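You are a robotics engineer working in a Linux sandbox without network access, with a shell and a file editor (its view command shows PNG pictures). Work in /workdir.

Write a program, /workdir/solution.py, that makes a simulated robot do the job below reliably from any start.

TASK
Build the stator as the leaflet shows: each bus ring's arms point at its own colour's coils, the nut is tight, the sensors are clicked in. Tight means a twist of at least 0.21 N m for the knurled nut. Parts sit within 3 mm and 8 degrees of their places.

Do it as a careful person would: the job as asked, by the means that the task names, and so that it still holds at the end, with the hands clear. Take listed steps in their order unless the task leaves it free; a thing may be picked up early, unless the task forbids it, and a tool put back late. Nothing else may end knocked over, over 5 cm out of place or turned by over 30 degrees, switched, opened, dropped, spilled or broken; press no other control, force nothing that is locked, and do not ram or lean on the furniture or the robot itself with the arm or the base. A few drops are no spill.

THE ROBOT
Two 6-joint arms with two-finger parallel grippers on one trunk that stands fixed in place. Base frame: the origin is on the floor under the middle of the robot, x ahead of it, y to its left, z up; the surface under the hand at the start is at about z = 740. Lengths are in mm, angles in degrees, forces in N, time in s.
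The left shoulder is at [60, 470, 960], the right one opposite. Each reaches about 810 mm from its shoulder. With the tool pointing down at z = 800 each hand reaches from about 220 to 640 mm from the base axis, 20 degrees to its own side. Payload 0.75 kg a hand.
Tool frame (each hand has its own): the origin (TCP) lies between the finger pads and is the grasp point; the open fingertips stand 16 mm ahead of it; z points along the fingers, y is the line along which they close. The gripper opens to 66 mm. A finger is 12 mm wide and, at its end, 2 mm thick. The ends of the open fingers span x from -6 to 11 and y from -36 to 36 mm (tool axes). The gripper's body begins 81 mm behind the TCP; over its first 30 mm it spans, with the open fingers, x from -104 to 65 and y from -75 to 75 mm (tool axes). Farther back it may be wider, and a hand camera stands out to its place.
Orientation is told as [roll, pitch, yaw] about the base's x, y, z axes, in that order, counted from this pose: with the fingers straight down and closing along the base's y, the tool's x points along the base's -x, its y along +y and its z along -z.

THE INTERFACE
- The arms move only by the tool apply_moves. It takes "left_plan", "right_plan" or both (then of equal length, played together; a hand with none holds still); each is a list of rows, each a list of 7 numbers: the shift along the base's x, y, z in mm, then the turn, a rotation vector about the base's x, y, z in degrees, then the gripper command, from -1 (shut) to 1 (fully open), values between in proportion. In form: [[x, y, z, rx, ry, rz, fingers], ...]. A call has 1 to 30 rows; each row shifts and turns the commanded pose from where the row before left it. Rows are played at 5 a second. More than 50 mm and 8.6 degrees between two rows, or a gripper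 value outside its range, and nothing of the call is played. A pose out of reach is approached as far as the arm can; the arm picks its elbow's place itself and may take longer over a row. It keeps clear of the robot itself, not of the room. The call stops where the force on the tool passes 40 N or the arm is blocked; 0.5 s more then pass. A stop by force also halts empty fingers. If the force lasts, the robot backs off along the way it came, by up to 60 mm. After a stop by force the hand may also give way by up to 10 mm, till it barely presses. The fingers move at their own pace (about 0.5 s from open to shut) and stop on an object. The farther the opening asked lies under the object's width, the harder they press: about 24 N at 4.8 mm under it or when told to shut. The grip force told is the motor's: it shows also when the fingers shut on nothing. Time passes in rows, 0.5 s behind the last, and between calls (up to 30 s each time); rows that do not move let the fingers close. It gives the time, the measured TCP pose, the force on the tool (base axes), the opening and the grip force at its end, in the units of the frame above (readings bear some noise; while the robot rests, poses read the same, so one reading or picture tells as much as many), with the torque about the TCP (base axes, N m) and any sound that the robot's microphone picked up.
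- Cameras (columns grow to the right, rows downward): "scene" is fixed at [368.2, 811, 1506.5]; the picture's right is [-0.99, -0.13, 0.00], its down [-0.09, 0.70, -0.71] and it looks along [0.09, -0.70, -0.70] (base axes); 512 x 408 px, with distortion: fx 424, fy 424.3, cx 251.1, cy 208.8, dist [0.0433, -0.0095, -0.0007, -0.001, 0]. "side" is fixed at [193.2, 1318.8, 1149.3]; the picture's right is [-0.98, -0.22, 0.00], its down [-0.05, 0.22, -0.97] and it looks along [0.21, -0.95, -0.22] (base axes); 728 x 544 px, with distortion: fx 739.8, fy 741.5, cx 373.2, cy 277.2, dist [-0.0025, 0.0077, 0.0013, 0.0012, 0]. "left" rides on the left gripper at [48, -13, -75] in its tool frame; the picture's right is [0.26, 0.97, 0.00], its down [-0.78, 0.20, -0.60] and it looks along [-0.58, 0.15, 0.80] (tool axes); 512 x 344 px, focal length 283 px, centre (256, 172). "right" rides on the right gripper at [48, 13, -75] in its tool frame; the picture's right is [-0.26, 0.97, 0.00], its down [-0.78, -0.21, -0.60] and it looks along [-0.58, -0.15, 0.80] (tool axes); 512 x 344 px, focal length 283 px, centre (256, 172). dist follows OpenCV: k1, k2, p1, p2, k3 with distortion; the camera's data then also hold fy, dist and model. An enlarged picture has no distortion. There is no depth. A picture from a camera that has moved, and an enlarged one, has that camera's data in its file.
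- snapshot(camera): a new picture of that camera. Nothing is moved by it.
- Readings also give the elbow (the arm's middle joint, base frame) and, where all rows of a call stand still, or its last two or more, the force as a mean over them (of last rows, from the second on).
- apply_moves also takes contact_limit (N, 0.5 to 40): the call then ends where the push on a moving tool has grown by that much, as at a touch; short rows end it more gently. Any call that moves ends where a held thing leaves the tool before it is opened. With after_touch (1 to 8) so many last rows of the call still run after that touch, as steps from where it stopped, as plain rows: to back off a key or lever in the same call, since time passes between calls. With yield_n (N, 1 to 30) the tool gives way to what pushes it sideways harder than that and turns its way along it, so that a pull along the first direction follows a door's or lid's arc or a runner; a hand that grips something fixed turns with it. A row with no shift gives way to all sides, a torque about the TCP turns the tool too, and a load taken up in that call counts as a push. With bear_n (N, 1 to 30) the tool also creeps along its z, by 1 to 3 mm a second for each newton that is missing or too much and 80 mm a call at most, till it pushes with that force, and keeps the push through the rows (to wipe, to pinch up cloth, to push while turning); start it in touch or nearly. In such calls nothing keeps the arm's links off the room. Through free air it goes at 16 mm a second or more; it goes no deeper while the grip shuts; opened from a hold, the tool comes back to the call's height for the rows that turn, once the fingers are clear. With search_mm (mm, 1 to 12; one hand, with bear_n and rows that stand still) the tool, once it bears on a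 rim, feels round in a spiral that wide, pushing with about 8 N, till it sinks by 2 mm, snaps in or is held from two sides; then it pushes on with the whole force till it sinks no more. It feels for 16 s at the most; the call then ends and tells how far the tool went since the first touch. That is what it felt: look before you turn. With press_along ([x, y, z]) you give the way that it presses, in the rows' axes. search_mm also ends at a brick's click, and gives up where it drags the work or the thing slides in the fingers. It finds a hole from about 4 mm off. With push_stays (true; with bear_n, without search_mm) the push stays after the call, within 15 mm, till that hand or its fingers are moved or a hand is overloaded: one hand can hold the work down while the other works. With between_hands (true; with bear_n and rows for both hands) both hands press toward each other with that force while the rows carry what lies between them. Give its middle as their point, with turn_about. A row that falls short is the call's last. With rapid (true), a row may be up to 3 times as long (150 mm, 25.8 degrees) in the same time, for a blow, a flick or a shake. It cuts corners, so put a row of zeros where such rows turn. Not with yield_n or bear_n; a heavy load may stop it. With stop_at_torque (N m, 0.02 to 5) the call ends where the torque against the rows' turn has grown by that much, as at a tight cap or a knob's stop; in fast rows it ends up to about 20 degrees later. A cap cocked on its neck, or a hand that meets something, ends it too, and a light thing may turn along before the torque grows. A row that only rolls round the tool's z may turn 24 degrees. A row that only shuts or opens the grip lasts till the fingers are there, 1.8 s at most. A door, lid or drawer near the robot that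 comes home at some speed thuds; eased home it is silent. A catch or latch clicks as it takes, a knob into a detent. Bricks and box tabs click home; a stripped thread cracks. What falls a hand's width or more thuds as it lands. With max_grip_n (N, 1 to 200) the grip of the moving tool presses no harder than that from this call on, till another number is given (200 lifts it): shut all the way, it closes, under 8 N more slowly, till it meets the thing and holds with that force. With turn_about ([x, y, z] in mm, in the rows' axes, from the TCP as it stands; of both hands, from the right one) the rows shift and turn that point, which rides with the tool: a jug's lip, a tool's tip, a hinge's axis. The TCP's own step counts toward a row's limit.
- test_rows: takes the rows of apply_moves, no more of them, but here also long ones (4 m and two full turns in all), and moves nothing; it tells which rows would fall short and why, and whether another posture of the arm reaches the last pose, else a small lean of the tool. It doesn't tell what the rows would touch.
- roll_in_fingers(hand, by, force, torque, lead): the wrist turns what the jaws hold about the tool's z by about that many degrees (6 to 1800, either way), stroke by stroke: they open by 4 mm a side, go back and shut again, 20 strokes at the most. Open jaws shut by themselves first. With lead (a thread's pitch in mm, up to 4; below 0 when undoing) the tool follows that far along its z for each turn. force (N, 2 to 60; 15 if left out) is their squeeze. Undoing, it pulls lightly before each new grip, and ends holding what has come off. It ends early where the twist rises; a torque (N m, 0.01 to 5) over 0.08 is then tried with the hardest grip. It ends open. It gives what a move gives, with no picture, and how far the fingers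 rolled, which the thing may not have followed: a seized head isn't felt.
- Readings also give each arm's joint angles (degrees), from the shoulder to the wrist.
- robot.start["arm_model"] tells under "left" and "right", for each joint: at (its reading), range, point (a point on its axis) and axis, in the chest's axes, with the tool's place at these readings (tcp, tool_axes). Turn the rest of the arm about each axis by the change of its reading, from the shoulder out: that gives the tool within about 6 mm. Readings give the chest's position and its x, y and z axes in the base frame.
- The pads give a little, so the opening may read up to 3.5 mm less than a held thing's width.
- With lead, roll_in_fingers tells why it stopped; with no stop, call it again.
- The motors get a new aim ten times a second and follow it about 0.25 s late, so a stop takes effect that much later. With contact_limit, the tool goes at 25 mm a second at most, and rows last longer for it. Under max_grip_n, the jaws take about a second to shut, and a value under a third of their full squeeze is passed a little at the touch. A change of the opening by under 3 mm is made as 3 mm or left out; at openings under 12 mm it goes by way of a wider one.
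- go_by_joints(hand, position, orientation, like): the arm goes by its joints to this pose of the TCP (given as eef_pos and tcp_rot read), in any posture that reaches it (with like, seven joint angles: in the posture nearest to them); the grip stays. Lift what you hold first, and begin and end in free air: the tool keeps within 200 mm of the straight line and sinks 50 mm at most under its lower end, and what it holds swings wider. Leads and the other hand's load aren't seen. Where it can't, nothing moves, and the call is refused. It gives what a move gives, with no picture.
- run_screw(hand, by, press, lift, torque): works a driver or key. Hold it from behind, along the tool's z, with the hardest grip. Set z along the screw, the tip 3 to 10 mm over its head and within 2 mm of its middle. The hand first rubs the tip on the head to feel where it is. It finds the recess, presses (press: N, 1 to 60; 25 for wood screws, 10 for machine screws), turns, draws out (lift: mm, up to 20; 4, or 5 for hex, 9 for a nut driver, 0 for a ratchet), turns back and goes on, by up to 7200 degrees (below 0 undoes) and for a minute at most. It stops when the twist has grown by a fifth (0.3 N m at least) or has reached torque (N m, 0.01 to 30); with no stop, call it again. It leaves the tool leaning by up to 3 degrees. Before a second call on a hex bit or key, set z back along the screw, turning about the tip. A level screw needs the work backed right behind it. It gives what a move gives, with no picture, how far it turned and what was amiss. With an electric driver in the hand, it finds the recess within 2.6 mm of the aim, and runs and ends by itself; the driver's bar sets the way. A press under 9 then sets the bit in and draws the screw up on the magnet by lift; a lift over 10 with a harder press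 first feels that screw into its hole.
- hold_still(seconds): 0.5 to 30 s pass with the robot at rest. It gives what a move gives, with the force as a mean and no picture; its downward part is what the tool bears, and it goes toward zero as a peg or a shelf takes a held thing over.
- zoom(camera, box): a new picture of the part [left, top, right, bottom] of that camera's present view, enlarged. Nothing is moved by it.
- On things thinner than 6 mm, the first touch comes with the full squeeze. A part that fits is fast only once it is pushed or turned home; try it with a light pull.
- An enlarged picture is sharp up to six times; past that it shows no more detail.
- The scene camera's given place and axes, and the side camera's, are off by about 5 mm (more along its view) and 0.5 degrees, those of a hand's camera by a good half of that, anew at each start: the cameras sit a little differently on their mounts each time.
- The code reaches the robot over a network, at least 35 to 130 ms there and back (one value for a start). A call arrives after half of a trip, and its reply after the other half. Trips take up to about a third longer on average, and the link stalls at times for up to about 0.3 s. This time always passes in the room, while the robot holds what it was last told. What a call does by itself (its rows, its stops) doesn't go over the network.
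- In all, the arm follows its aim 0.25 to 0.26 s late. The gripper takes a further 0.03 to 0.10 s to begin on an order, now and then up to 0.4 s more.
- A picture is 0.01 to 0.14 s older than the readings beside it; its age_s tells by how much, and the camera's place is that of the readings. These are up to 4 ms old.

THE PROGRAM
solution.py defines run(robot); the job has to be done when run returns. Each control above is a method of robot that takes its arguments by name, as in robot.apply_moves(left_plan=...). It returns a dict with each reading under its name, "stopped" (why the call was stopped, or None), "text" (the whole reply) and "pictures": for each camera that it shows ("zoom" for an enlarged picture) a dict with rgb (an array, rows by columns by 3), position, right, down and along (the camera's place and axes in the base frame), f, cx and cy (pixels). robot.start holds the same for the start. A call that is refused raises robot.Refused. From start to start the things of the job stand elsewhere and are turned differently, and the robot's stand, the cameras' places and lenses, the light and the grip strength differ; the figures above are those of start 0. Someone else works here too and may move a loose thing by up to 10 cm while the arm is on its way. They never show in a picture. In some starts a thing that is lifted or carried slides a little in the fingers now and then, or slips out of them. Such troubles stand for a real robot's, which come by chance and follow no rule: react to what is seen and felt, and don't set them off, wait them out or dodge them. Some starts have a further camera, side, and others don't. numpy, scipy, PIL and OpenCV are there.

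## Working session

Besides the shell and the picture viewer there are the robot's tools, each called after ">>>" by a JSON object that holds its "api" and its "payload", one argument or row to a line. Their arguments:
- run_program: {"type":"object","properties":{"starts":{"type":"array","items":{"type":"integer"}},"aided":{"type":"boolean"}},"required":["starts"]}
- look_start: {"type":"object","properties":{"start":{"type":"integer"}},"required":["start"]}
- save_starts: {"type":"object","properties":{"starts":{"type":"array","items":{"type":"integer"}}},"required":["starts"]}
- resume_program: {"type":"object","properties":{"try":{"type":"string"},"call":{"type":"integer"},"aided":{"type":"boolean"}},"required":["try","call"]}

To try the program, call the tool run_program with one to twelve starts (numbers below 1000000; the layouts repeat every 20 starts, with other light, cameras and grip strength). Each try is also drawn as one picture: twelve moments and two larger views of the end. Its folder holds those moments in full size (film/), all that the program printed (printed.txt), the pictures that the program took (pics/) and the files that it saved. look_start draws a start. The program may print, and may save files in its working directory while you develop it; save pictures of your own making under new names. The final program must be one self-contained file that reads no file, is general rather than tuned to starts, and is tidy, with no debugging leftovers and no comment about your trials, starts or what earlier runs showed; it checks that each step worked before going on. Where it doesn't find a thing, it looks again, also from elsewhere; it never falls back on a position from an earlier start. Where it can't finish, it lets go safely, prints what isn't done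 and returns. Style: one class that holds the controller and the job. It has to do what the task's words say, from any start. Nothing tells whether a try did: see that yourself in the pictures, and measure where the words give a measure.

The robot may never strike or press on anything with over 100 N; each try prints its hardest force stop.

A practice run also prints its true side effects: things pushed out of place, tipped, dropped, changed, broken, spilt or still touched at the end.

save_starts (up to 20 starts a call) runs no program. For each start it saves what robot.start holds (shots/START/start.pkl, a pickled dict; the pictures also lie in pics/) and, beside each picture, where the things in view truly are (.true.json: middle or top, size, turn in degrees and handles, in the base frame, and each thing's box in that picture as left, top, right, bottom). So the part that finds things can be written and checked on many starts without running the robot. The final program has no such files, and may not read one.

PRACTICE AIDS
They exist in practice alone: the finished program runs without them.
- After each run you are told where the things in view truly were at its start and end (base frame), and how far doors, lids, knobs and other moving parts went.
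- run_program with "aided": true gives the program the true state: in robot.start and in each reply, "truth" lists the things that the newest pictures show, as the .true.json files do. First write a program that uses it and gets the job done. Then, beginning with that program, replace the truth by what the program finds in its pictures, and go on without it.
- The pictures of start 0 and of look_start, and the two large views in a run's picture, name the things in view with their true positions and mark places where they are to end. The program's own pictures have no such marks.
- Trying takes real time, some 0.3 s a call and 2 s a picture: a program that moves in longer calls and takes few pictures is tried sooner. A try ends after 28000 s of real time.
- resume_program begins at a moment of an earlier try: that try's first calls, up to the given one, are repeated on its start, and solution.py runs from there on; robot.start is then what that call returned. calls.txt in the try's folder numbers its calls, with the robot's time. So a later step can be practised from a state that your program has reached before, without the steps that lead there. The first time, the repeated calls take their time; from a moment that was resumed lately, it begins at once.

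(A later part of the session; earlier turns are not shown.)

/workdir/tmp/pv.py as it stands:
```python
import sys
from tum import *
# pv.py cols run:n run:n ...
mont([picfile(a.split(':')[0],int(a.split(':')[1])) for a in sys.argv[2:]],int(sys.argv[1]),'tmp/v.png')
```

>>> {"api": "run_program", "payload": {
  "starts": [40,41,42,43,44,45,47,50,51,54,55,59]
}}

```text
start 40: the program ran to its end; ended at 1101 s after 707 calls; force stops 0; side effects: none; picture: runs/029_start40/film.png
truly, at the start (base frame, mm): stator back iron middle [528.0, 38.0, 789.0], turned -98.0 degrees; red coil middle [425.0, 252.0, 752.0], turned 91.0 degrees; red coil middle [458.0, -210.0, 752.0], turned 95.0 degrees; yellow coil middle [307.0, 183.0, 752.0], turned 138.0 degrees; yellow coil middle [379.0, -202.0, 752.0], turned -89.0 degrees; blue coil middle [528.0, 401.0, 752.0], turned -104.0 degrees; blue coil middle [369.0, -303.0, 752.0], turned 118.0 degrees; red coil middle [318.0, 298.0, 752.0], turned -95.0 degrees; red coil middle [445.0, -297.0, 752.0], turned -19.0 degrees; yellow coil middle [404.0, 340.0, 752.0], turned 170.0 degrees; yellow coil middle [353.0, -75.0, 752.0], turned -173.0 degrees; blue coil middle [428.0, 421.0, 752.0], turned -152.0 degrees; blue coil middle [489.0, -135.0, 752.0], turned 18.0 degrees; red bus ring middle [582.0, 296.0, 744.0], turned -109.0 degrees; yellow bus ring middle [656.0, 436.0, 744.0], turned -163.0 degrees; blue bus ring middle [528.0, 196.0, 744.0], turned 92.0 degrees
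truly, at the end (base frame, mm): stator back iron middle [409.0, 99.0, 789.0], turned -97.0 degrees; red coil middle [368.0, 120.0, 766.0], turned 69.0 degrees; red coil middle [489.0, 105.0, 766.0], turned -82.0 degrees; yellow coil middle [403.0, 38.0, 766.0], turned 158.0 degrees; yellow coil middle [451.0, 155.0, 766.0], turned -21.0 degrees; blue coil middle [436.0, 34.0, 766.0], turned -171.0 degrees; blue coil middle [466.0, 47.0, 766.0], turned -142.0 degrees; red coil middle [364.0, 88.0, 766.0], turned 98.0 degrees; red coil middle [486.0, 73.0, 766.0], turned -112.0 degrees; yellow coil middle [377.0, 58.0, 766.0], turned 128.0 degrees; yellow coil middle [476.0, 136.0, 766.0], turned -52.0 degrees; blue coil middle [418.0, 159.0, 766.0], turned 8.0 degrees; blue coil middle [387.0, 146.0, 766.0], turned 38.0 degrees; red bus ring middle [427.0, 96.0, 787.0], turned -99.0 degrees; yellow bus ring middle [427.0, 96.0, 796.0], turned -40.0 degrees; blue bus ring middle [427.0, 97.0, 805.0], turned -161.0 degrees
The stator is built.
END seated 20 pics 110 cpu 141

start 41: the program ran to its end; ended at 1202 s after 746 calls; force stops 0; side effects: none; picture: runs/029_start41/film.png
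truly, at the start (base frame, mm): stator back iron middle [430.0, 140.0, 789.0], turned -90.0 degrees; red coil middle [451.0, 304.0, 752.0], turned 176.0 degrees; red coil middle [413.0, -99.0, 752.0], turned 67.0 degrees; yellow coil middle [354.0, 330.0, 752.0], turned 83.0 degrees; yellow coil middle [290.0, -97.0, 752.0], turned -22.0 degrees; blue coil middle [435.0, 495.0, 752.0], turned 55.0 degrees; blue coil middle [324.0, -268.0, 752.0], turned 160.0 degrees; red coil middle [288.0, 402.0, 752.0], turned -139.0 degrees; red coil middle [348.0, -172.0, 752.0], turned -104.0 degrees; yellow coil middle [424.0, 402.0, 752.0], turned -88.0 degrees; yellow coil middle [277.0, 31.0, 752.0], turned 10.0 degrees; blue coil middle [384.0, 575.0, 752.0], turned 112.0 degrees; blue coil middle [483.0, -19.0, 752.0], turned 64.0 degrees; red bus ring middle [626.0, 419.0, 744.0], turned 120.0 degrees; yellow bus ring middle [662.0, 560.0, 744.0], turned 168.0 degrees; blue bus ring middle [566.0, 302.0, 744.0], turned -176.0 degrees
truly, at the end (base frame, mm): stator back iron middle [430.0, 140.0, 789.0], turned -90.0 degrees; red coil middle [386.0, 157.0, 766.0], turned 75.0 degrees; red coil middle [387.0, 124.0, 766.0], turned 105.0 degrees; yellow coil middle [464.0, 201.0, 766.0], turned -15.0 degrees; yellow coil middle [403.0, 96.0, 766.0], turned 135.0 degrees; blue coil middle [493.0, 96.0, 766.0], turned -135.0 degrees; blue coil middle [403.0, 184.0, 766.0], turned 45.0 degrees; red coil middle [509.0, 124.0, 766.0], turned -105.0 degrees; red coil middle [509.0, 157.0, 766.0], turned -75.0 degrees; yellow coil middle [492.0, 185.0, 766.0], turned -45.0 degrees; yellow coil middle [431.0, 79.0, 766.0], turned 165.0 degrees; blue coil middle [464.0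, 79.0, 766.0], turned -165.0 degrees; blue coil middle [431.0, 202.0, 766.0], turned 15.0 degrees; red bus ring middle [448.0, 140.0, 787.0], turned -92.0 degrees; yellow bus ring middle [448.0, 140.0, 796.0], turned -33.0 degrees; blue bus ring middle [448.0, 140.0, 805.0], turned 26.0 degrees
The stator is built.
END seated 20 pics 113 cpu 178

start 42: the program ran to its end; ended at 1058 s after 699 calls; force stops 0; side effects: none; picture: runs/029_start42/film.png
truly, at the start (base frame, mm): stator back iron middle [475.0, 161.0, 789.0], turned 93.0 degrees; red coil middle [427.0, 356.0, 752.0], turned 48.0 degrees; red coil middle [516.0, 3.0, 752.0], turned -77.0 degrees; yellow coil middle [320.0, 246.0, 752.0], turned -91.0 degrees; yellow coil middle [313.0, -72.0, 752.0], turned -88.0 degrees; blue coil middle [402.0, 527.0, 752.0], turned -113.0 degrees; blue coil middle [283.0, -176.0, 752.0], turned 86.0 degrees; red coil middle [333.0, 383.0, 752.0], turned -62.0 degrees; red coil middle [416.0, -52.0, 752.0], turned -87.0 degrees; yellow coil middle [417.0, 443.0, 752.0], turned 80.0 degrees; yellow coil middle [311.0, -2.0, 752.0], turned -83.0 degrees; blue coil middle [325.0, 568.0, 752.0], turned 164.0 degrees; blue coil middle [420.0, 16.0, 752.0], turned -89.0 degrees; red bus ring middle [549.0, 462.0, 744.0], turned -71.0 degrees; yellow bus ring middle [497.0, 619.0, 744.0], turned 15.0 degrees; blue bus ring middle [545.0, 364.0, 744.0], turned -104.0 degrees
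truly, at the end (base frame, mm): stator back iron middle [431.0, 197.0, 789.0], turned 91.0 degrees; red coil middle [474.0, 182.0, 766.0], turned -104.0 degrees; red coil middle [473.0, 215.0, 766.0], turned -74.0 degrees; yellow coil middle [456.0, 242.0, 766.0], turned -44.0 degrees; yellow coil middle [369.0, 151.0, 766.0], turned 136.0 degrees; blue coil middle [367.0, 240.0, 766.0], turned 46.0 degrees; blue coil middle [458.0, 152.0, 766.0], turned -134.0 degrees; red coil middle [352.0, 179.0, 766.0], turned 106.0 degrees; red coil middle [351.0, 212.0, 766.0], turned 76.0 degrees; yellow coil middle [397.0, 135.0, 766.0], turned 166.0 degrees; yellow coil middle [428.0, 258.0, 766.0], turned -14.0 degrees; blue coil middle [431.0, 136.0, 766.0], turned -164.0 degrees; blue coil middle [395.0, 257.0, 766.0], turned 16.0 degrees; red bus ring middle [413.0, 196.0, 787.0], turned -91.0 degrees; yellow bus ring middle [413.0, 196.0, 796.0], turned -32.0 degrees; blue bus ring middle [413.0, 196.0, 805.0], turned -152.0 degrees
 392.8   TROUBLE stopped in row 2 (left hand): the held thing left the tool; the commanded pose is now the mea
 540.2   TROUBLE stopped in row 2 (left hand): the held thing left the tool; the commanded pose is now the mea
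The stator is built.
END seated 20 pics 111 cpu 147

start 43: the program ran to its end; ended at 1073 s after 703 calls; force stops 0; side effects: none; picture: runs/029_start43/film.png
truly, at the start (base frame, mm): stator back iron middle [455.0, 136.0, 789.0], turned -92.0 degrees; red coil middle [464.0, 307.0, 752.0], turned -72.0 degrees; red coil middle [552.0, -3.0, 752.0], turned 76.0 degrees; yellow coil middle [298.0, 305.0, 752.0], turned -99.0 degrees; yellow coil middle [455.0, -121.0, 752.0], turned -64.0 degrees; blue coil middle [471.0, 465.0, 752.0], turned -111.0 degrees; blue coil middle [362.0, -262.0, 752.0], turned 28.0 degrees; red coil middle [373.0, 418.0, 752.0], turned -63.0 degrees; red coil middle [360.0, -120.0, 752.0], turned -105.0 degrees; yellow coil middle [444.0, 384.0, 752.0], turned 110.0 degrees; yellow coil middle [379.0, -18.0, 752.0], turned -88.0 degrees; blue coil middle [477.0, 550.0, 752.0], turned -152.0 degrees; blue coil middle [450.0, -38.0, 752.0], turned -70.0 degrees; red bus ring middle [576.0, 417.0, 744.0], turned -79.0 degrees; yellow bus ring middle [649.0, 546.0, 744.0], turned -113.0 degrees; blue bus ring middle [592.0, 287.0, 744.0], turned -108.0 degrees
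truly, at the end (base frame, mm): stator back iron middle [433.0, 158.0, 789.0], turned -89.0 degrees; red coil middle [389.0, 174.0, 766.0], turned 77.0 degrees; red coil middle [512.0, 176.0, 766.0], turned -74.0 degrees; yellow coil middle [436.0, 97.0, 766.0], turned 166.0 degrees; yellow coil middle [466.0, 221.0, 766.0], turned -14.0 degrees; blue coil middle [468.0, 98.0, 766.0], turned -164.0 degrees; blue coil middle [405.0, 203.0, 766.0], turned 46.0 degrees; red coil middle [513.0, 144.0, 766.0], turned -104.0 degrees; red coil middle [390.0, 141.0, 766.0], turned 107.0 degrees; yellow coil middle [495.0, 204.0, 766.0], turned -44.0 degrees; yellow coil middle [407.0, 113.0, 766.0], turned 136.0 degrees; blue coil middle [497.0, 115.0, 766.0], turned -134.0 degrees; blue coil middle [434.0, 219.0, 766.0], turned 16.0 degrees; red bus ring middle [451.0, 159.0, 787.0], turned 89.0 degrees; yellow bus ring middle [451.0, 159.0, 796.0], turned 148.0 degrees; blue bus ring middle [451.0, 159.0, 805.0], turned -153.0 degrees
 187.7   TROUBLE the grip missed
The stator is built.
END seated 20 pics 105 cpu 132

start 44: the program ran to its end; ended at 1123 s after 712 calls; force stops 0; side effects: none; picture: runs/029_start44/film.png
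truly, at the start (base frame, mm): stator back iron middle [435.0, 204.0, 789.0], turned -89.0 degrees; red coil middle [409.0, 350.0, 752.0], turned -79.0 degrees; red coil middle [509.0, 47.0, 752.0], turned 116.0 degrees; yellow coil middle [280.0, 366.0, 752.0], turned -102.0 degrees; yellow coil middle [390.0, -76.0, 752.0], turned 11.0 degrees; blue coil middle [383.0, 561.0, 752.0], turned 25.0 degrees; blue coil middle [326.0, -148.0, 752.0], turned 79.0 degrees; red coil middle [337.0, 460.0, 752.0], turned 90.0 degrees; red coil middle [412.0, -195.0, 752.0], turned -106.0 degrees; yellow coil middle [415.0, 478.0, 752.0], turned 110.0 degrees; yellow coil middle [325.0, 24.0, 752.0], turned -107.0 degrees; blue coil middle [391.0, 640.0, 752.0], turned 127.0 degrees; blue coil middle [421.0, 42.0, 752.0], turned -50.0 degrees; red bus ring middle [541.0, 450.0, 744.0], turned -99.0 degrees; yellow bus ring middle [583.0, 560.0, 744.0], turned -116.0 degrees; blue bus ring middle [520.0, 349.0, 744.0], turned -84.0 degrees
truly, at the end (base frame, mm): stator back iron middle [435.0, 204.0, 789.0], turned -89.0 degrees; red coil middle [391.0, 220.0, 766.0], turned 76.0 degrees; red coil middle [514.0, 190.0, 766.0], turned -104.0 degrees; yellow coil middle [468.0, 266.0, 766.0], turned -14.0 degrees; yellow coil middle [409.0, 160.0, 766.0], turned 136.0 degrees; blue coil middle [498.0, 161.0, 766.0], turned -134.0 degrees; blue coil middle [407.0, 249.0, 766.0], turned 46.0 degrees; red coil middle [391.0, 187.0, 766.0], turned 106.0 degrees; red coil middle [513.0, 223.0, 766.0], turned -74.0 degrees; yellow coil middle [496.0, 250.0, 766.0], turned -44.0 degrees; yellow coil middle [437.0, 144.0, 766.0], turned 166.0 degrees; blue coil middle [435.0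, 266.0, 766.0], turned 17.0 degrees; blue coil middle [470.0, 144.0, 766.0], turned -164.0 degrees; red bus ring middle [453.0, 205.0, 787.0], turned -91.0 degrees; yellow bus ring middle [453.0, 205.0, 796.0], turned -32.0 degrees; blue bus ring middle [453.0, 205.0, 805.0], turned -153.0 degrees
 569.6   TROUBLE the grip missed
The stator is built.
END seated 20 pics 105 cpu 159

start 45: the program ran to its end; ended at 1253 s after 774 calls; force stops 0; side effects: none; picture: runs/029_start45/film.png
truly, at the start (base frame, mm): stator back iron middle [541.0, 117.0, 789.0], turned 94.0 degrees; red coil middle [462.0, 268.0, 752.0], turned -59.0 degrees; red coil middle [469.0, -117.0, 752.0], turned 132.0 degrees; yellow coil middle [364.0, 286.0, 752.0], turned -63.0 degrees; yellow coil middle [317.0, -154.0, 752.0], turned -167.0 degrees; blue coil middle [449.0, 592.0, 752.0], turned -132.0 degrees; blue coil middle [336.0, -228.0, 752.0], turned 35.0 degrees; red coil middle [362.0, 367.0, 752.0], turned -115.0 degrees; red coil middle [424.0, -200.0, 752.0], turned 39.0 degrees; yellow coil middle [435.0, 408.0, 752.0], turned -88.0 degrees; yellow coil middle [330.0, 67.0, 752.0], turned -97.0 degrees; blue coil middle [468.0, 518.0, 752.0], turned 71.0 degrees; blue coil middle [396.0, -45.0, 752.0], turned -80.0 degrees; red bus ring middle [597.0, 409.0, 744.0], turned -77.0 degrees; yellow bus ring middle [734.0, 512.0, 744.0], turned 32.0 degrees; blue bus ring middle [608.0, 309.0, 744.0], turned -88.0 degrees
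truly, at the end (base frame, mm): stator back iron middle [393.0, 157.0, 789.0], turned 90.0 degrees; red coil middle [436.0, 141.0, 766.0], turned -105.0 degrees; red coil middle [314.0, 174.0, 766.0], turned 75.0 degrees; yellow coil middle [330.0, 113.0, 766.0], turned 135.0 degrees; yellow coil middle [358.0, 96.0, 766.0], turned 165.0 degrees; blue coil middle [359.0, 218.0, 766.0], turned 15.0 degrees; blue coil middle [420.0, 113.0, 766.0], turned -135.0 degrees; red coil middle [436.0, 174.0, 766.0], turned -75.0 degrees; red coil middle [314.0, 142.0, 766.0], turned 104.0 degrees; yellow coil middle [420.0, 202.0, 766.0], turned -45.0 degrees; yellow coil middle [391.0, 218.0, 766.0], turned -15.0 degrees; blue coil middle [330.0, 203.0, 766.0], turned 45.0 degrees; blue coil middle [391.0, 96.0, 766.0], turned -165.0 degrees; red bus ring middle [375.0, 158.0, 787.0], turned -92.0 degrees; yellow bus ring middle [375.0, 157.0, 796.0], turned -33.0 degrees; blue bus ring middle [375.0, 157.0, 805.0], turned -154.0 degrees
The stator is built.
END seated 20 pics 113 cpu 160

start 47: the program ran to its end; ended at 1554 s after 745 calls; force stops 0; side effects: none; picture: runs/029_start47/film.png
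truly, at the start (base frame, mm): stator back iron middle [466.0, 78.0, 789.0], turned -89.0 degrees; red coil middle [442.0, 226.0, 752.0], turned 43.0 degrees; red coil middle [552.0, -143.0, 752.0], turned -144.0 degrees; yellow coil middle [353.0, 228.0, 752.0], turned -101.0 degrees; yellow coil middle [308.0, -100.0, 752.0], turned -82.0 degrees; blue coil middle [510.0, 440.0, 752.0], turned -58.0 degrees; blue coil middle [355.0, -250.0, 752.0], turned 50.0 degrees; red coil middle [336.0, 380.0, 752.0], turned -178.0 degrees; red coil middle [433.0, -162.0, 752.0], turned -50.0 degrees; yellow coil middle [435.0, 316.0, 752.0], turned 126.0 degrees; yellow coil middle [297.0, 11.0, 752.0], turned 67.0 degrees; blue coil middle [422.0, 516.0, 752.0], turned 94.0 degrees; blue coil middle [464.0, -67.0, 752.0], turned -144.0 degrees; red bus ring middle [607.0, 347.0, 744.0], turned -111.0 degrees; yellow bus ring middle [552.0, 540.0, 744.0], turned 90.0 degrees; blue bus ring middle [560.0, 240.0, 744.0], turned 57.0 degrees
truly, at the end (base frame, mm): stator back iron middle [368.0, 113.0, 789.0], turned -88.0 degrees; red coil middle [324.0, 128.0, 766.0], turned 77.0 degrees; red coil middle [446.0, 133.0, 766.0], turned -73.0 degrees; yellow coil middle [343.0, 66.0, 766.0], turned 138.0 degrees; yellow coil middle [429.0, 160.0, 766.0], turned -43.0 degrees; blue coil middle [405.0, 53.0, 766.0], turned -162.0 degrees; blue coil middle [339.0, 157.0, 766.0], turned 47.0 degrees; red coil middle [325.0, 94.0, 766.0], turned 107.0 degrees; red coil middle [448.0, 100.0, 766.0], turned -103.0 degrees; yellow coil middle [372.0, 51.0, 766.0], turned 167.0 degrees; yellow coil middle [400.0, 176.0, 766.0], turned -13.0 degrees; blue coil middle [433.0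, 70.0, 766.0], turned -133.0 degrees; blue coil middle [368.0, 174.0, 766.0], turned 17.0 degrees; red bus ring middle [386.0, 113.0, 787.0], turned -90.0 degrees; yellow bus ring middle [386.0, 113.0, 796.0], turned -31.0 degrees; blue bus ring middle [386.0, 113.0, 805.0], turned 28.0 degrees
Not fitted: 3 x sensor
END seated 17 pics 153 cpu 492

start 50: the program ran to its end; ended at 1209 s after 716 calls; force stops 0; side effects: none; picture: runs/029_start50/film.png
truly, at the start (base frame, mm): stator back iron middle [516.0, 144.0, 789.0], turned -85.0 degrees; red coil middle [471.0, 318.0, 752.0], turned -75.0 degrees; red coil middle [469.0, -101.0, 752.0], turned -57.0 degrees; yellow coil middle [389.0, 304.0, 752.0], turned -92.0 degrees; yellow coil middle [295.0, -77.0, 752.0], turned -103.0 degrees; blue coil middle [360.0, 594.0, 752.0], turned 1.0 degrees; blue coil middle [359.0, -196.0, 752.0], turned -17.0 degrees; red coil middle [315.0, 412.0, 752.0], turned 177.0 degrees; red coil middle [489.0, -239.0, 752.0], turned -78.0 degrees; yellow coil middle [381.0, 407.0, 752.0], turned -95.0 degrees; yellow coil middle [296.0, 84.0, 752.0], turned -102.0 degrees; blue coil middle [447.0, 500.0, 752.0], turned -110.0 degrees; blue coil middle [393.0, -36.0, 752.0], turned -45.0 degrees; red bus ring middle [586.0, 440.0, 744.0], turned -75.0 degrees; yellow bus ring middle [631.0, 538.0, 744.0], turned -100.0 degrees; blue bus ring middle [582.0, 338.0, 744.0], turned -86.0 degrees
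truly, at the end (base frame, mm): stator back iron middle [429.0, 169.0, 789.0], turned -85.0 degrees; red coil middle [384.0, 182.0, 766.0], turned 80.0 degrees; red coil middle [509.0, 161.0, 766.0], turned -100.0 degrees; yellow coil middle [436.0, 108.0, 766.0], turned 170.0 degrees; yellow coil middle [458.0, 234.0, 766.0], turned -10.0 degrees; blue coil middle [496.0, 130.0, 766.0], turned -130.0 degrees; blue coil middle [399.0, 211.0, 766.0], turned 50.0 degrees; red coil middle [387.0, 149.0, 766.0], turned 110.0 degrees; red coil middle [506.0, 193.0, 766.0], turned -70.0 degrees; yellow coil middle [487.0, 220.0, 766.0], turned -40.0 degrees; yellow coil middle [406.0, 123.0, 766.0], turned 140.0 degrees; blue coil middle [469.0, 111.0, 766.0], turned -160.0 degrees; blue coil middle [425.0, 231.0, 766.0], turned 20.0 degrees; red bus ring middle [447.0, 171.0, 787.0], turned 93.0 degrees; yellow bus ring middle [447.0, 171.0, 796.0], turned -28.0 degrees; blue bus ring middle [447.0, 171.0, 805.0], turned -149.0 degrees
 278.4   TROUBLE stopped in row 8 (left hand): the held thing left the tool; the commanded pose is now the mea
1041.4   TROUBLE there is no way to take the sensor
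1073.4   TROUBLE there is no way to take the sensor
1084.6   TROUBLE there is no way to take the sensor
The stator is built.
END seated 20 pics 118 cpu 193

start 51: the program ran to its end; ended at 1241 s after 744 calls; force stops 0; side effects: none; picture: runs/029_start51/film.png
truly, at the start (base frame, mm): stator back iron middle [515.0, 48.0, 789.0], turned -87.0 degrees; red coil middle [474.0, 188.0, 752.0], turned 23.0 degrees; red coil middle [482.0, -175.0, 752.0], turned 126.0 degrees; yellow coil middle [363.0, 198.0, 752.0], turned -74.0 degrees; yellow coil middle [318.0, -70.0, 752.0], turned -179.0 degrees; blue coil middle [448.0, 508.0, 752.0], turned -7.0 degrees; blue coil middle [342.0, -343.0, 752.0], turned -148.0 degrees; red coil middle [307.0, 293.0, 752.0], turned -109.0 degrees; red coil middle [432.0, -268.0, 752.0], turned -61.0 degrees; yellow coil middle [453.0, 268.0, 752.0], turned 97.0 degrees; yellow coil middle [369.0, -149.0, 752.0], turned -59.0 degrees; blue coil middle [425.0, 399.0, 752.0], turned 80.0 degrees; blue coil middle [461.0, -94.0, 752.0], turned 144.0 degrees; red bus ring middle [556.0, 310.0, 744.0], turned -67.0 degrees; yellow bus ring middle [662.0, 417.0, 744.0], turned -110.0 degrees; blue bus ring middle [592.0, 208.0, 744.0], turned 106.0 degrees
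truly, at the end (base frame, mm): stator back iron middle [403.0, 153.0, 789.0], turned -80.0 degrees; red coil middle [484.0, 151.0, 766.0], turned -94.0 degrees; red coil middle [477.0, 183.0, 766.0], turned -65.0 degrees; yellow coil middle [415.0, 93.0, 766.0], turned 176.0 degrees; yellow coil middle [426.0, 219.0, 766.0], turned -5.0 degrees; blue coil middle [472.0, 120.0, 766.0], turned -124.0 degrees; blue coil middle [368.0, 192.0, 766.0], turned 55.0 degrees; red coil middle [357.0, 162.0, 766.0], turned 86.0 degrees; red coil middle [362.0, 129.0, 766.0], turned 115.0 degrees; yellow coil middle [457.0, 209.0, 766.0], turned -35.0 degrees; yellow coil middle [384.0, 104.0, 766.0], turned 145.0 degrees; blue coil middle [447.0, 99.0, 766.0], turned -154.0 degrees; blue coil middle [393.0, 214.0, 766.0], turned 25.0 degrees; red bus ring middle [420.0, 156.0, 787.0], turned 39.0 degrees; yellow bus ring middle [420.0, 156.0, 796.0], turned -22.0 degrees; blue bus ring middle [420.0, 156.0, 805.0], turned -143.0 degrees
The stator is built.
END seated 20 pics 119 cpu 163

start 54: the program ran to its end; ended at 1258 s after 781 calls; force stops 1, the hardest at 40 N; side effects: none; picture: runs/029_start54/film.png
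truly, at the start (base frame, mm): stator back iron middle [557.0, 52.0, 789.0], turned -95.0 degrees; red coil middle [477.0, 203.0, 752.0], turned -74.0 degrees; red coil middle [556.0, -103.0, 752.0], turned 106.0 degrees; yellow coil middle [324.0, 113.0, 752.0], turned -122.0 degrees; yellow coil middle [396.0, -179.0, 752.0], turned 178.0 degrees; blue coil middle [478.0, 380.0, 752.0], turned -86.0 degrees; blue coil middle [412.0, -277.0, 752.0], turned 95.0 degrees; red coil middle [297.0, 287.0, 752.0], turned 86.0 degrees; red coil middle [501.0, -199.0, 752.0], turned 78.0 degrees; yellow coil middle [419.0, 282.0, 752.0], turned 95.0 degrees; yellow coil middle [364.0, -4.0, 752.0], turned 72.0 degrees; blue coil middle [409.0, 439.0, 752.0], turned -1.0 degrees; blue coil middle [484.0, -128.0, 752.0], turned 133.0 degrees; red bus ring middle [635.0, 286.0, 744.0], turned -97.0 degrees; yellow bus ring middle [627.0, 421.0, 744.0], turned -13.0 degrees; blue bus ring middle [568.0, 210.0, 744.0], turned -87.0 degrees
truly, at the end (base frame, mm): stator back iron middle [436.0, 182.0, 789.0], turned -85.0 degrees; red coil middle [394.0, 162.0, 766.0], turned 110.0 degrees; red coil middle [516.0, 174.0, 766.0], turned -100.0 degrees; yellow coil middle [494.0, 233.0, 766.0], turned -40.0 degrees; yellow coil middle [464.0, 247.0, 766.0], turned -10.0 degrees; blue coil middle [475.0, 125.0, 766.0], turned -160.0 degrees; blue coil middle [405.0, 225.0, 766.0], turned 50.0 degrees; red coil middle [391.0, 195.0, 766.0], turned 80.0 degrees; red coil middle [513.0, 206.0, 766.0], turned -70.0 degrees; yellow coil middle [413.0, 136.0, 766.0], turned 140.0 degrees; yellow coil middle [443.0, 122.0, 766.0], turned 170.0 degrees; blue coil middle [503.0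, 143.0, 766.0], turned -130.0 degrees; blue coil middle [432.0, 244.0, 766.0], turned 20.0 degrees; red bus ring middle [454.0, 184.0, 787.0], turned 93.0 degrees; yellow bus ring middle [454.0, 184.0, 796.0], turned 152.0 degrees; blue bus ring middle [454.0, 184.0, 805.0], turned -149.0 degrees
 156.8   TROUBLE stopped in row 28 (left hand): the force on the tool passed its limit at 40 N (the readings a
The stator is built.
END seated 20 pics 118 cpu 175

start 55: the program ran to its end; ended at 1420 s after 758 calls; force stops 0; side effects: none; picture: runs/029_start55/film.png
truly, at the start (base frame, mm): stator back iron middle [436.0, 145.0, 789.0], turned -93.0 degrees; red coil middle [445.0, 289.0, 752.0], turned -87.0 degrees; red coil middle [577.0, -64.0, 752.0], turned 100.0 degrees; yellow coil middle [335.0, 294.0, 752.0], turned -71.0 degrees; yellow coil middle [394.0, -91.0, 752.0], turned -71.0 degrees; blue coil middle [445.0, 473.0, 752.0], turned 8.0 degrees; blue coil middle [315.0, -179.0, 752.0], turned -73.0 degrees; red coil middle [323.0, 411.0, 752.0], turned -113.0 degrees; red coil middle [400.0, -220.0, 752.0], turned -115.0 degrees; yellow coil middle [443.0, 358.0, 752.0], turned 116.0 degrees; yellow coil middle [342.0, 0.0, 752.0], turned 173.0 degrees; blue coil middle [382.0, 567.0, 752.0], turned 135.0 degrees; blue coil middle [497.0, -2.0, 752.0], turned -177.0 degrees; red bus ring middle [550.0, 455.0, 744.0], turned -78.0 degrees; yellow bus ring middle [514.0, 600.0, 744.0], turned 12.0 degrees; blue bus ring middle [589.0, 301.0, 744.0], turned -100.0 degrees
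truly, at the end (base frame, mm): stator back iron middle [436.0, 145.0, 789.0], turned -93.0 degrees; red coil middle [393.0, 163.0, 766.0], turned 73.0 degrees; red coil middle [514.0, 125.0, 766.0], turned -107.0 degrees; yellow coil middle [434.0, 84.0, 766.0], turned 162.0 degrees; yellow coil middle [407.0, 102.0, 766.0], turned 133.0 degrees; blue coil middle [467.0, 82.0, 766.0], turned -167.0 degrees; blue coil middle [411.0, 190.0, 766.0], turned 43.0 degrees; red coil middle [391.0, 130.0, 766.0], turned 102.0 degrees; red coil middle [516.0, 157.0, 766.0], turned -78.0 degrees; yellow coil middle [473.0, 204.0, 766.0], turned -17.0 degrees; yellow coil middle [500.0, 187.0, 766.0], turned -47.0 degrees; blue coil middle [496.0, 97.0, 766.0], turned -137.0 degrees; blue coil middle [440.0, 206.0, 766.0], turned 13.0 degrees; red bus ring middle [454.0, 144.0, 787.0], turned 85.0 degrees; yellow bus ring middle [454.0, 144.0, 796.0], turned 144.0 degrees; blue bus ring middle [454.0, 144.0, 805.0], turned 24.0 degrees
 164.0   TROUBLE stopped in row 7 (right hand): the held thing left the tool; the commanded pose is now the me
 184.4   TROUBLE stopped in row 2 (right hand): the held thing left the tool; the commanded pose is now the me
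 310.4   TROUBLE stopped in row 1 (left hand): the held thing left the tool; the commanded pose is now the mea
The stator is built.
END seated 20 pics 142 cpu 276

start 59: the program ran to its end; ended at 1262 s after 772 calls; force stops 0; side effects: none; picture: runs/029_start59/film.png
truly, at the start (base frame, mm): stator back iron middle [480.0, 90.0, 789.0], turned -90.0 degrees; red coil middle [440.0, 225.0, 752.0], turned -81.0 degrees; red coil middle [554.0, -72.0, 752.0], turned -158.0 degrees; yellow coil middle [308.0, 200.0, 752.0], turned -81.0 degrees; yellow coil middle [349.0, -219.0, 752.0], turned -150.0 degrees; blue coil middle [452.0, 468.0, 752.0], turned 40.0 degrees; blue coil middle [355.0, -310.0, 752.0], turned -131.0 degrees; red coil middle [446.0, 389.0, 752.0], turned -85.0 degrees; red coil middle [387.0, -129.0, 752.0], turned -11.0 degrees; yellow coil middle [434.0, 309.0, 752.0], turned 156.0 degrees; yellow coil middle [307.0, -4.0, 752.0], turned 120.0 degrees; blue coil middle [356.0, 375.0, 752.0], turned 126.0 degrees; blue coil middle [473.0, -121.0, 752.0], turned -102.0 degrees; red bus ring middle [652.0, 360.0, 744.0], turned 102.0 degrees; yellow bus ring middle [551.0, 526.0, 744.0], turned -17.0 degrees; blue bus ring middle [544.0, 280.0, 744.0], turned 91.0 degrees
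truly, at the end (base frame, mm): stator back iron middle [421.0, 151.0, 789.0], turned -84.0 degrees; red coil middle [501.0, 143.0, 766.0], turned -99.0 degrees; red coil middle [498.0, 175.0, 766.0], turned -69.0 degrees; yellow coil middle [428.0, 91.0, 766.0], turned 171.0 degrees; yellow coil middle [479.0, 202.0, 766.0], turned -39.0 degrees; blue coil middle [488.0, 113.0, 766.0], turned -129.0 degrees; blue coil middle [390.0, 193.0, 766.0], turned 50.0 degrees; red coil middle [376.0, 163.0, 766.0], turned 81.0 degrees; red coil middle [379.0, 131.0, 766.0], turned 111.0 degrees; yellow coil middle [450.0, 216.0, 766.0], turned -10.0 degrees; yellow coil middle [398.0, 104.0, 766.0], turned 141.0 degrees; blue coil middle [461.0, 93.0, 766.0], turned -160.0 degrees; blue coil middle [416.0, 212.0, 766.0], turned 21.0 degrees; red bus ring middle [439.0, 153.0, 787.0], turned -86.0 degrees; yellow bus ring middle [439.0, 153.0, 796.0], turned 153.0 degrees; blue bus ring middle [439.0, 153.0, 805.0], turned 32.0 degrees
 279.7   TROUBLE stopped in row 6 (left hand): the held thing left the tool; the commanded pose is now the mea
 459.0   TROUBLE stopped in row 8 (left hand): the held thing left the tool; the commanded pose is now the mea
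The stator is built.
END seated 20 pics 117 cpu 201
```

```bash
cd /workdir; grep -n "red ring" runs/029_start51/out.txt | cut -c1-170; grep -n -A22 "HOP red ring" runs/029_start51/out.txt | grep "press\|aligned\|view" | cut -c1-150; echo; grep -B10 -A8 "156.8   TROUBLE" runs/029_start54/out.txt | cut -c1-250
```

```text
339: 644.6 HOP red ring#3 [555. 311. 740.] left cost 0.00 grasp 5 52 66 tilt 0 -> ('seat', array([ 0.,  0., 43.]))
340: 653.5     sight 72 red ring#3 0.59 227 [ 0.7  0.3  0.3 -0.  -0.7 -0.2] 3
342: 658.5     shut left red ring#3 52 50.8 [ 0.3  1.2  0.5 -0.2 -0.1  0.3]
343: 668.1     grip 73 red ring#3 0.52 282 [-0.2  0.1  0.5 -0.4  0.1 -0.4]
346: 670.9     grip 74 red ring#3 0.55 280 [ 0.1  0.  -0.1  0.1 -0.2  0.7]
349: 672.3     aligned red ring#3 [-0.3 -0.1  0.2  0.3  0.1  0. ]
355: 679.6     seated 75 red ring#3 0.56 244 [-0.2  0.4  0.2  0.1 -0.3 -1.8] 0.79
341- 653.5   view 72 left tip [556.2 312.  789.1] seen 1 missing []
345- 668.1   view 73 left tip [420.  155.7 853.8] seen 2 missing []
348- 670.9   view 74 left tip [420.2 156.1 820.6] seen 2 missing []
349- 672.3     aligned red ring#3 [-0.3 -0.1  0.2  0.3  0.1  0. ]
350- 673.4     press 66.5 5 0 -3.4 [-0.3  0.5 -3.4  0.2  0.1 -0.4] [0.4, 0.1, 3.8]
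351- 674.6     press 52.1 4 0 -2.8 [-0.2  0.7 -2.8  0.2  0.2 -0.1] [1.8, -0.5, 3.6]
352- 675.7     press 43.0 5 0 -0.2 [ 0.1  0.5 -0.2  0.1  0.1 -0. ] [2.4, -1.0, 14.7]
354- 679.6   view 75 left tip [420.1 156.7 817.2] seen 1 missing [('ring', 'red')]
359- 687.8   view 76 left tip [652.4 422.3 784.6] seen 1 missing []

 124.5   view 15 left tip [552.4 200.6 785.2] seen 3 missing []
 128.3     shut left blue ring#6 52 51.1 [-0.7  1.6 -0.9 -0.2  0.1 -0.3]
 132.1     grip 16 blue ring#6 0.69 277 [ 1.   0.2  0.1  0.3 -0.3 -0.3]
 132.1   view 16 left tip [700.  363.8 768.1] seen 1 missing []
 134.5     down blue ring#6 1 [-0.2 -0.7  0.7  0.2 -0.2 -0.4]
 137.4 call 76
 137.4     way [315 170] []
 142.2     sight 17 stator#0 0.70 937 [-0.7 -0.3  0.4 -0.1  0.1 -0.1] 1
 142.2   view 17 left tip [518.8 106.8 808.8] seen 1 missing []
 144.8     tooth 29.2 0 [ 0.1  1.  -0.1  0.2  0.2 -0.3] [ -37.    55.3   71.   -10.9   24.3 -150.3]
 156.8   TROUBLE stopped in row 28 (left hand): the force on the tool passed its limit at 40 N (the readings are from after the stop); the commanded pose is now the measured one
 165.4   view 18 left tip [356.  301.2 941.9] seen 8 missing []
 165.4 call 91
 165.4     way [315  60] []
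 168.6     sight 19 stator#0 0.61 1016 [ 0.   0.1  0.1 -0.2 -0.1  0. ] 2
 168.6   view 19 left tip [450.7 179.4 811.1] seen 2 missing []
 171.9     tooth 21.2 1 [-0.2  0.5 -0.   0.3 -0.   0.2] [-36.8  43.2  91.7  -1.7  23.2  16.6]
 177.4     drag 5 [-6.6 -1.7  0.6  0.4  1.6  0.2] [9.0, -12.3, -0.7] 26.6 [-37.4  43.8  87.4   4.1  52.9  11.2]
 180.3     sight 20 stator#0 0.67 1150 [-5.4 -3.2  0.7 -0.  -0.   4.4] 4
```

```bash
cd /workdir && sed -n 1,40p runs/029_start51/out.txt | grep "ring red\|view" | cut -c1-150; python3 tmp/pv.py 3 029_start51:72 029_start51:75 029_start51:73 029_start47:$(grep " view " runs/029_start47/out.txt | awk '$1>900{print $3; exit}') 029_start47:110 029_start47:112; awk '$1>860' runs/029_start47/out.txt | grep -v "twist\| call\|stator#\|press" | cut -c1-170 | head -42
```

```text
  26.2     discover 1 [307. 304.] coil red 0.82 ring red 0.24
  26.2   view 1 left tip [302.1  47.4 940.7] seen 3 missing [('coil', 'red'), ('coil', 'yellow'), ('coil', 'blue'), ('ring', 'red'), ('ring', 'yellow'
  26.2     discover 2 [551. 309.] coil red 0.18 ring red 0.63
  26.2     discover 2 [474. 187.] coil red 0.91 ring red 0.10
  26.2   view 2 left tip [423.6 261.5 939.1] seen 8 missing [('coil', 'red'), ('coil', 'yellow'), ('coil', 'blue'), ('ring', 'yellow'), ('washer', Non
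  26.2     discover 3 [ 489. -186.] coil red 0.80 ring red 0.26
  26.2   view 3 left tip [304.6  47.5 942.8] seen 10 missing [('coil', 'red'), ('coil', 'blue'), ('ring', 'yellow'), ('nut', None), ('sensor', None)]
  26.2   view 4 left tip [531.9 345.7 940.9] seen 5 missing [('coil', 'red'), ('coil', 'blue'), ('nut', None), ('sensor', None)]
  26.2     discover 5 [ 428. -267.] coil red 0.80 ring red 0.05
  26.2   view 5 right tip [ 425.6 -258.1  941. ] seen 10 missing [('coil', 'blue')]
  26.2   view 6 right tip [ 301.5 -230.1  938.9] seen 8 missing [('coil', 'blue')]
  26.2   view 7 right tip [ 403.6 -473.8  937.9] seen 2 missing [('coil', 'blue')]
 865.1   view 90 left tip [388.2 112.1 868.1] seen 1 missing [('nut', None)]
 865.1     seated 90 nut#4 0.70 94 [ 0.1 -0.1  5.7  0.2 -0.  -0. ] 0.85
 869.3     shut left nut#4 32 30.4 [ 0.1  0.8  0.1 -0.1 -0.2 -0.2]
 884.4   view 91 left tip [388.7 111.3 867.2] seen 1 missing [('nut', None)]
 884.4     seated 91 nut#4 0.67 94 [ 0.1 -0.3  4.9  0.3  0.   0. ] 0.85
 889.1     shut left nut#4 32 30.4 [-1.1  0.6 -0.4 -0.1 -0.4 -0.1]
 904.3   view 92 left tip [388.5 111.  865.4] seen 1 missing [('nut', None)]
 904.3     seated 92 nut#4 0.62 94 [ 0.2 -0.2  4.   0.4  0.   0. ] 0.84
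 908.6     shut left nut#4 32 30.4 [-1.6  0.5 -1.2 -0.2 -0.1  0.5]
 924.2   view 93 left tip [387.5 110.9 865.8] seen 1 missing [('nut', None)]
 924.2     seated 93 nut#4 0.56 94 [ 0.1 -0.3  3.3 -0.2 -0.   0. ] 0.84
 928.4     shut left nut#4 32 30.4 [ 0.5  0.5  0.9 -0.1 -0.2  0. ]
 943.5   view 94 left tip [388.6 109.2 862.9] seen 1 missing [('nut', None)]
 943.5     seated 94 nut#4 0.61 94 [ 0.1 -0.4  2.1  0.2  0.2 -0. ] 0.84
 948.6     shut left nut#4 32 30.4 [ 0.2  0.3  1.  -0.1 -0.2 -0.1]
 975.6     pocket 95 0 1.00 {}
 975.6     pocket 95 36 0.95 {'other': 0.56, 'pale': 0.22, 'dark': 0.22}
 975.6     discover 95 [ 594. -211.] sensor dark 0.37
 975.6   view 95 left tip [387.7 116.6 856.6] seen 2 missing [('nut', None)]
 975.6     seated 95 nut#4 0.56 94 [ 0.2 -0.1  0.5 -0.   0.   0. ] 0.87
 983.2   view 96 left tip [416.8 516.8 816.4] seen 0 missing [('sensor', None)]
 983.2     discover 96 [421. 517.] sensor dark -0.49 sensor dark -0.56 tumbled [427. 543. 743.] up [-0.  -0.4  0.9]
 983.2 HOP sensor#23 [ 560. -225.  743.] right cost 1.20 grasp 5 15.8 29.8 tilt 0 -> (array([340., -40., 740.]), 'up 1.0')
 997.4     pocket 97 0 1.00 {'dark': 1.0}
 997.4     discover 97 [ 261. -123.] sensor dark 0.66
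 997.4   view 97 right tip [ 562.4 -226.6  811.1] seen 2 missing []
 997.4     discover 97 [ 560. -225.] sensor dark -0.16 sensor dark 0.22 tumbled [ 546. -217.  747.] up [ 0.4 -0.2  0.9]
1007.0     discover 98 [ 597. -219.] sensor dark 0.27 sensor dark 0.38 tumbled [ 591. -224.  772.] up [ 0.5 -0.2 -0.8]
1007.0     pocket 98 0 0.90 {'dark': 0.96}
1007.0     pocket 98 36 0.87 {'other': 0.68, 'pale': 0.23, 'dark': 0.09}
1007.0   view 98 right tip [ 422.9 -260.9  941.4] seen 3 missing []
1007.0 HOP sensor#24 [ 249. -116.  745.] right cost 4.03 grasp 84 33.9 47.9 tilt 20 -> (array([ 303., -120.,  745.]), 'up 0.0')
1020.7     sight 99 sensor#24 0.17 73 [ 0.5 -5.1  3.6 -7.1 -0.1  0.2] 6
1020.7   view 99 right tip [ 260.  -133.7  785.6] seen 0 missing []
1020.7     discover 99 [ 246. -132.] sensor dark -0.24 sensor dark -0.14 tumbled [ 246. -111.  774.] up [-0.1  0.  -1. ]
1028.7     discover 100 [ 602. -217.] sensor dark 0.06 sensor dark 0.46 tumbled [ 552. -225.  800.] up [ 0.7 -0.2 -0.7]
1028.7     pocket 100 0 0.68 {'mat': 1.0}
1028.7   view 100 right tip [ 299.7 -230.1  940.3] seen 5 missing []
1035.5   view 101 right tip [ 563.  -225.7  843.9] seen 1 missing [('sensor', None)]
1035.5     discover 101 [ 565. -223.] sensor dark 0.11 sensor dark 0.16 tumbled [ 551. -205.  753.] up [0.3 0.6 0.7]
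1035.5 HOP sensor#26 [ 560. -224.  743.] right cost 1.20 grasp 16 15.8 29.8 tilt 0 -> (array([340., -40., 740.]), 'up 1.0')
1047.0     pocket 102 0 1.00 {'dark': 1.0}
```

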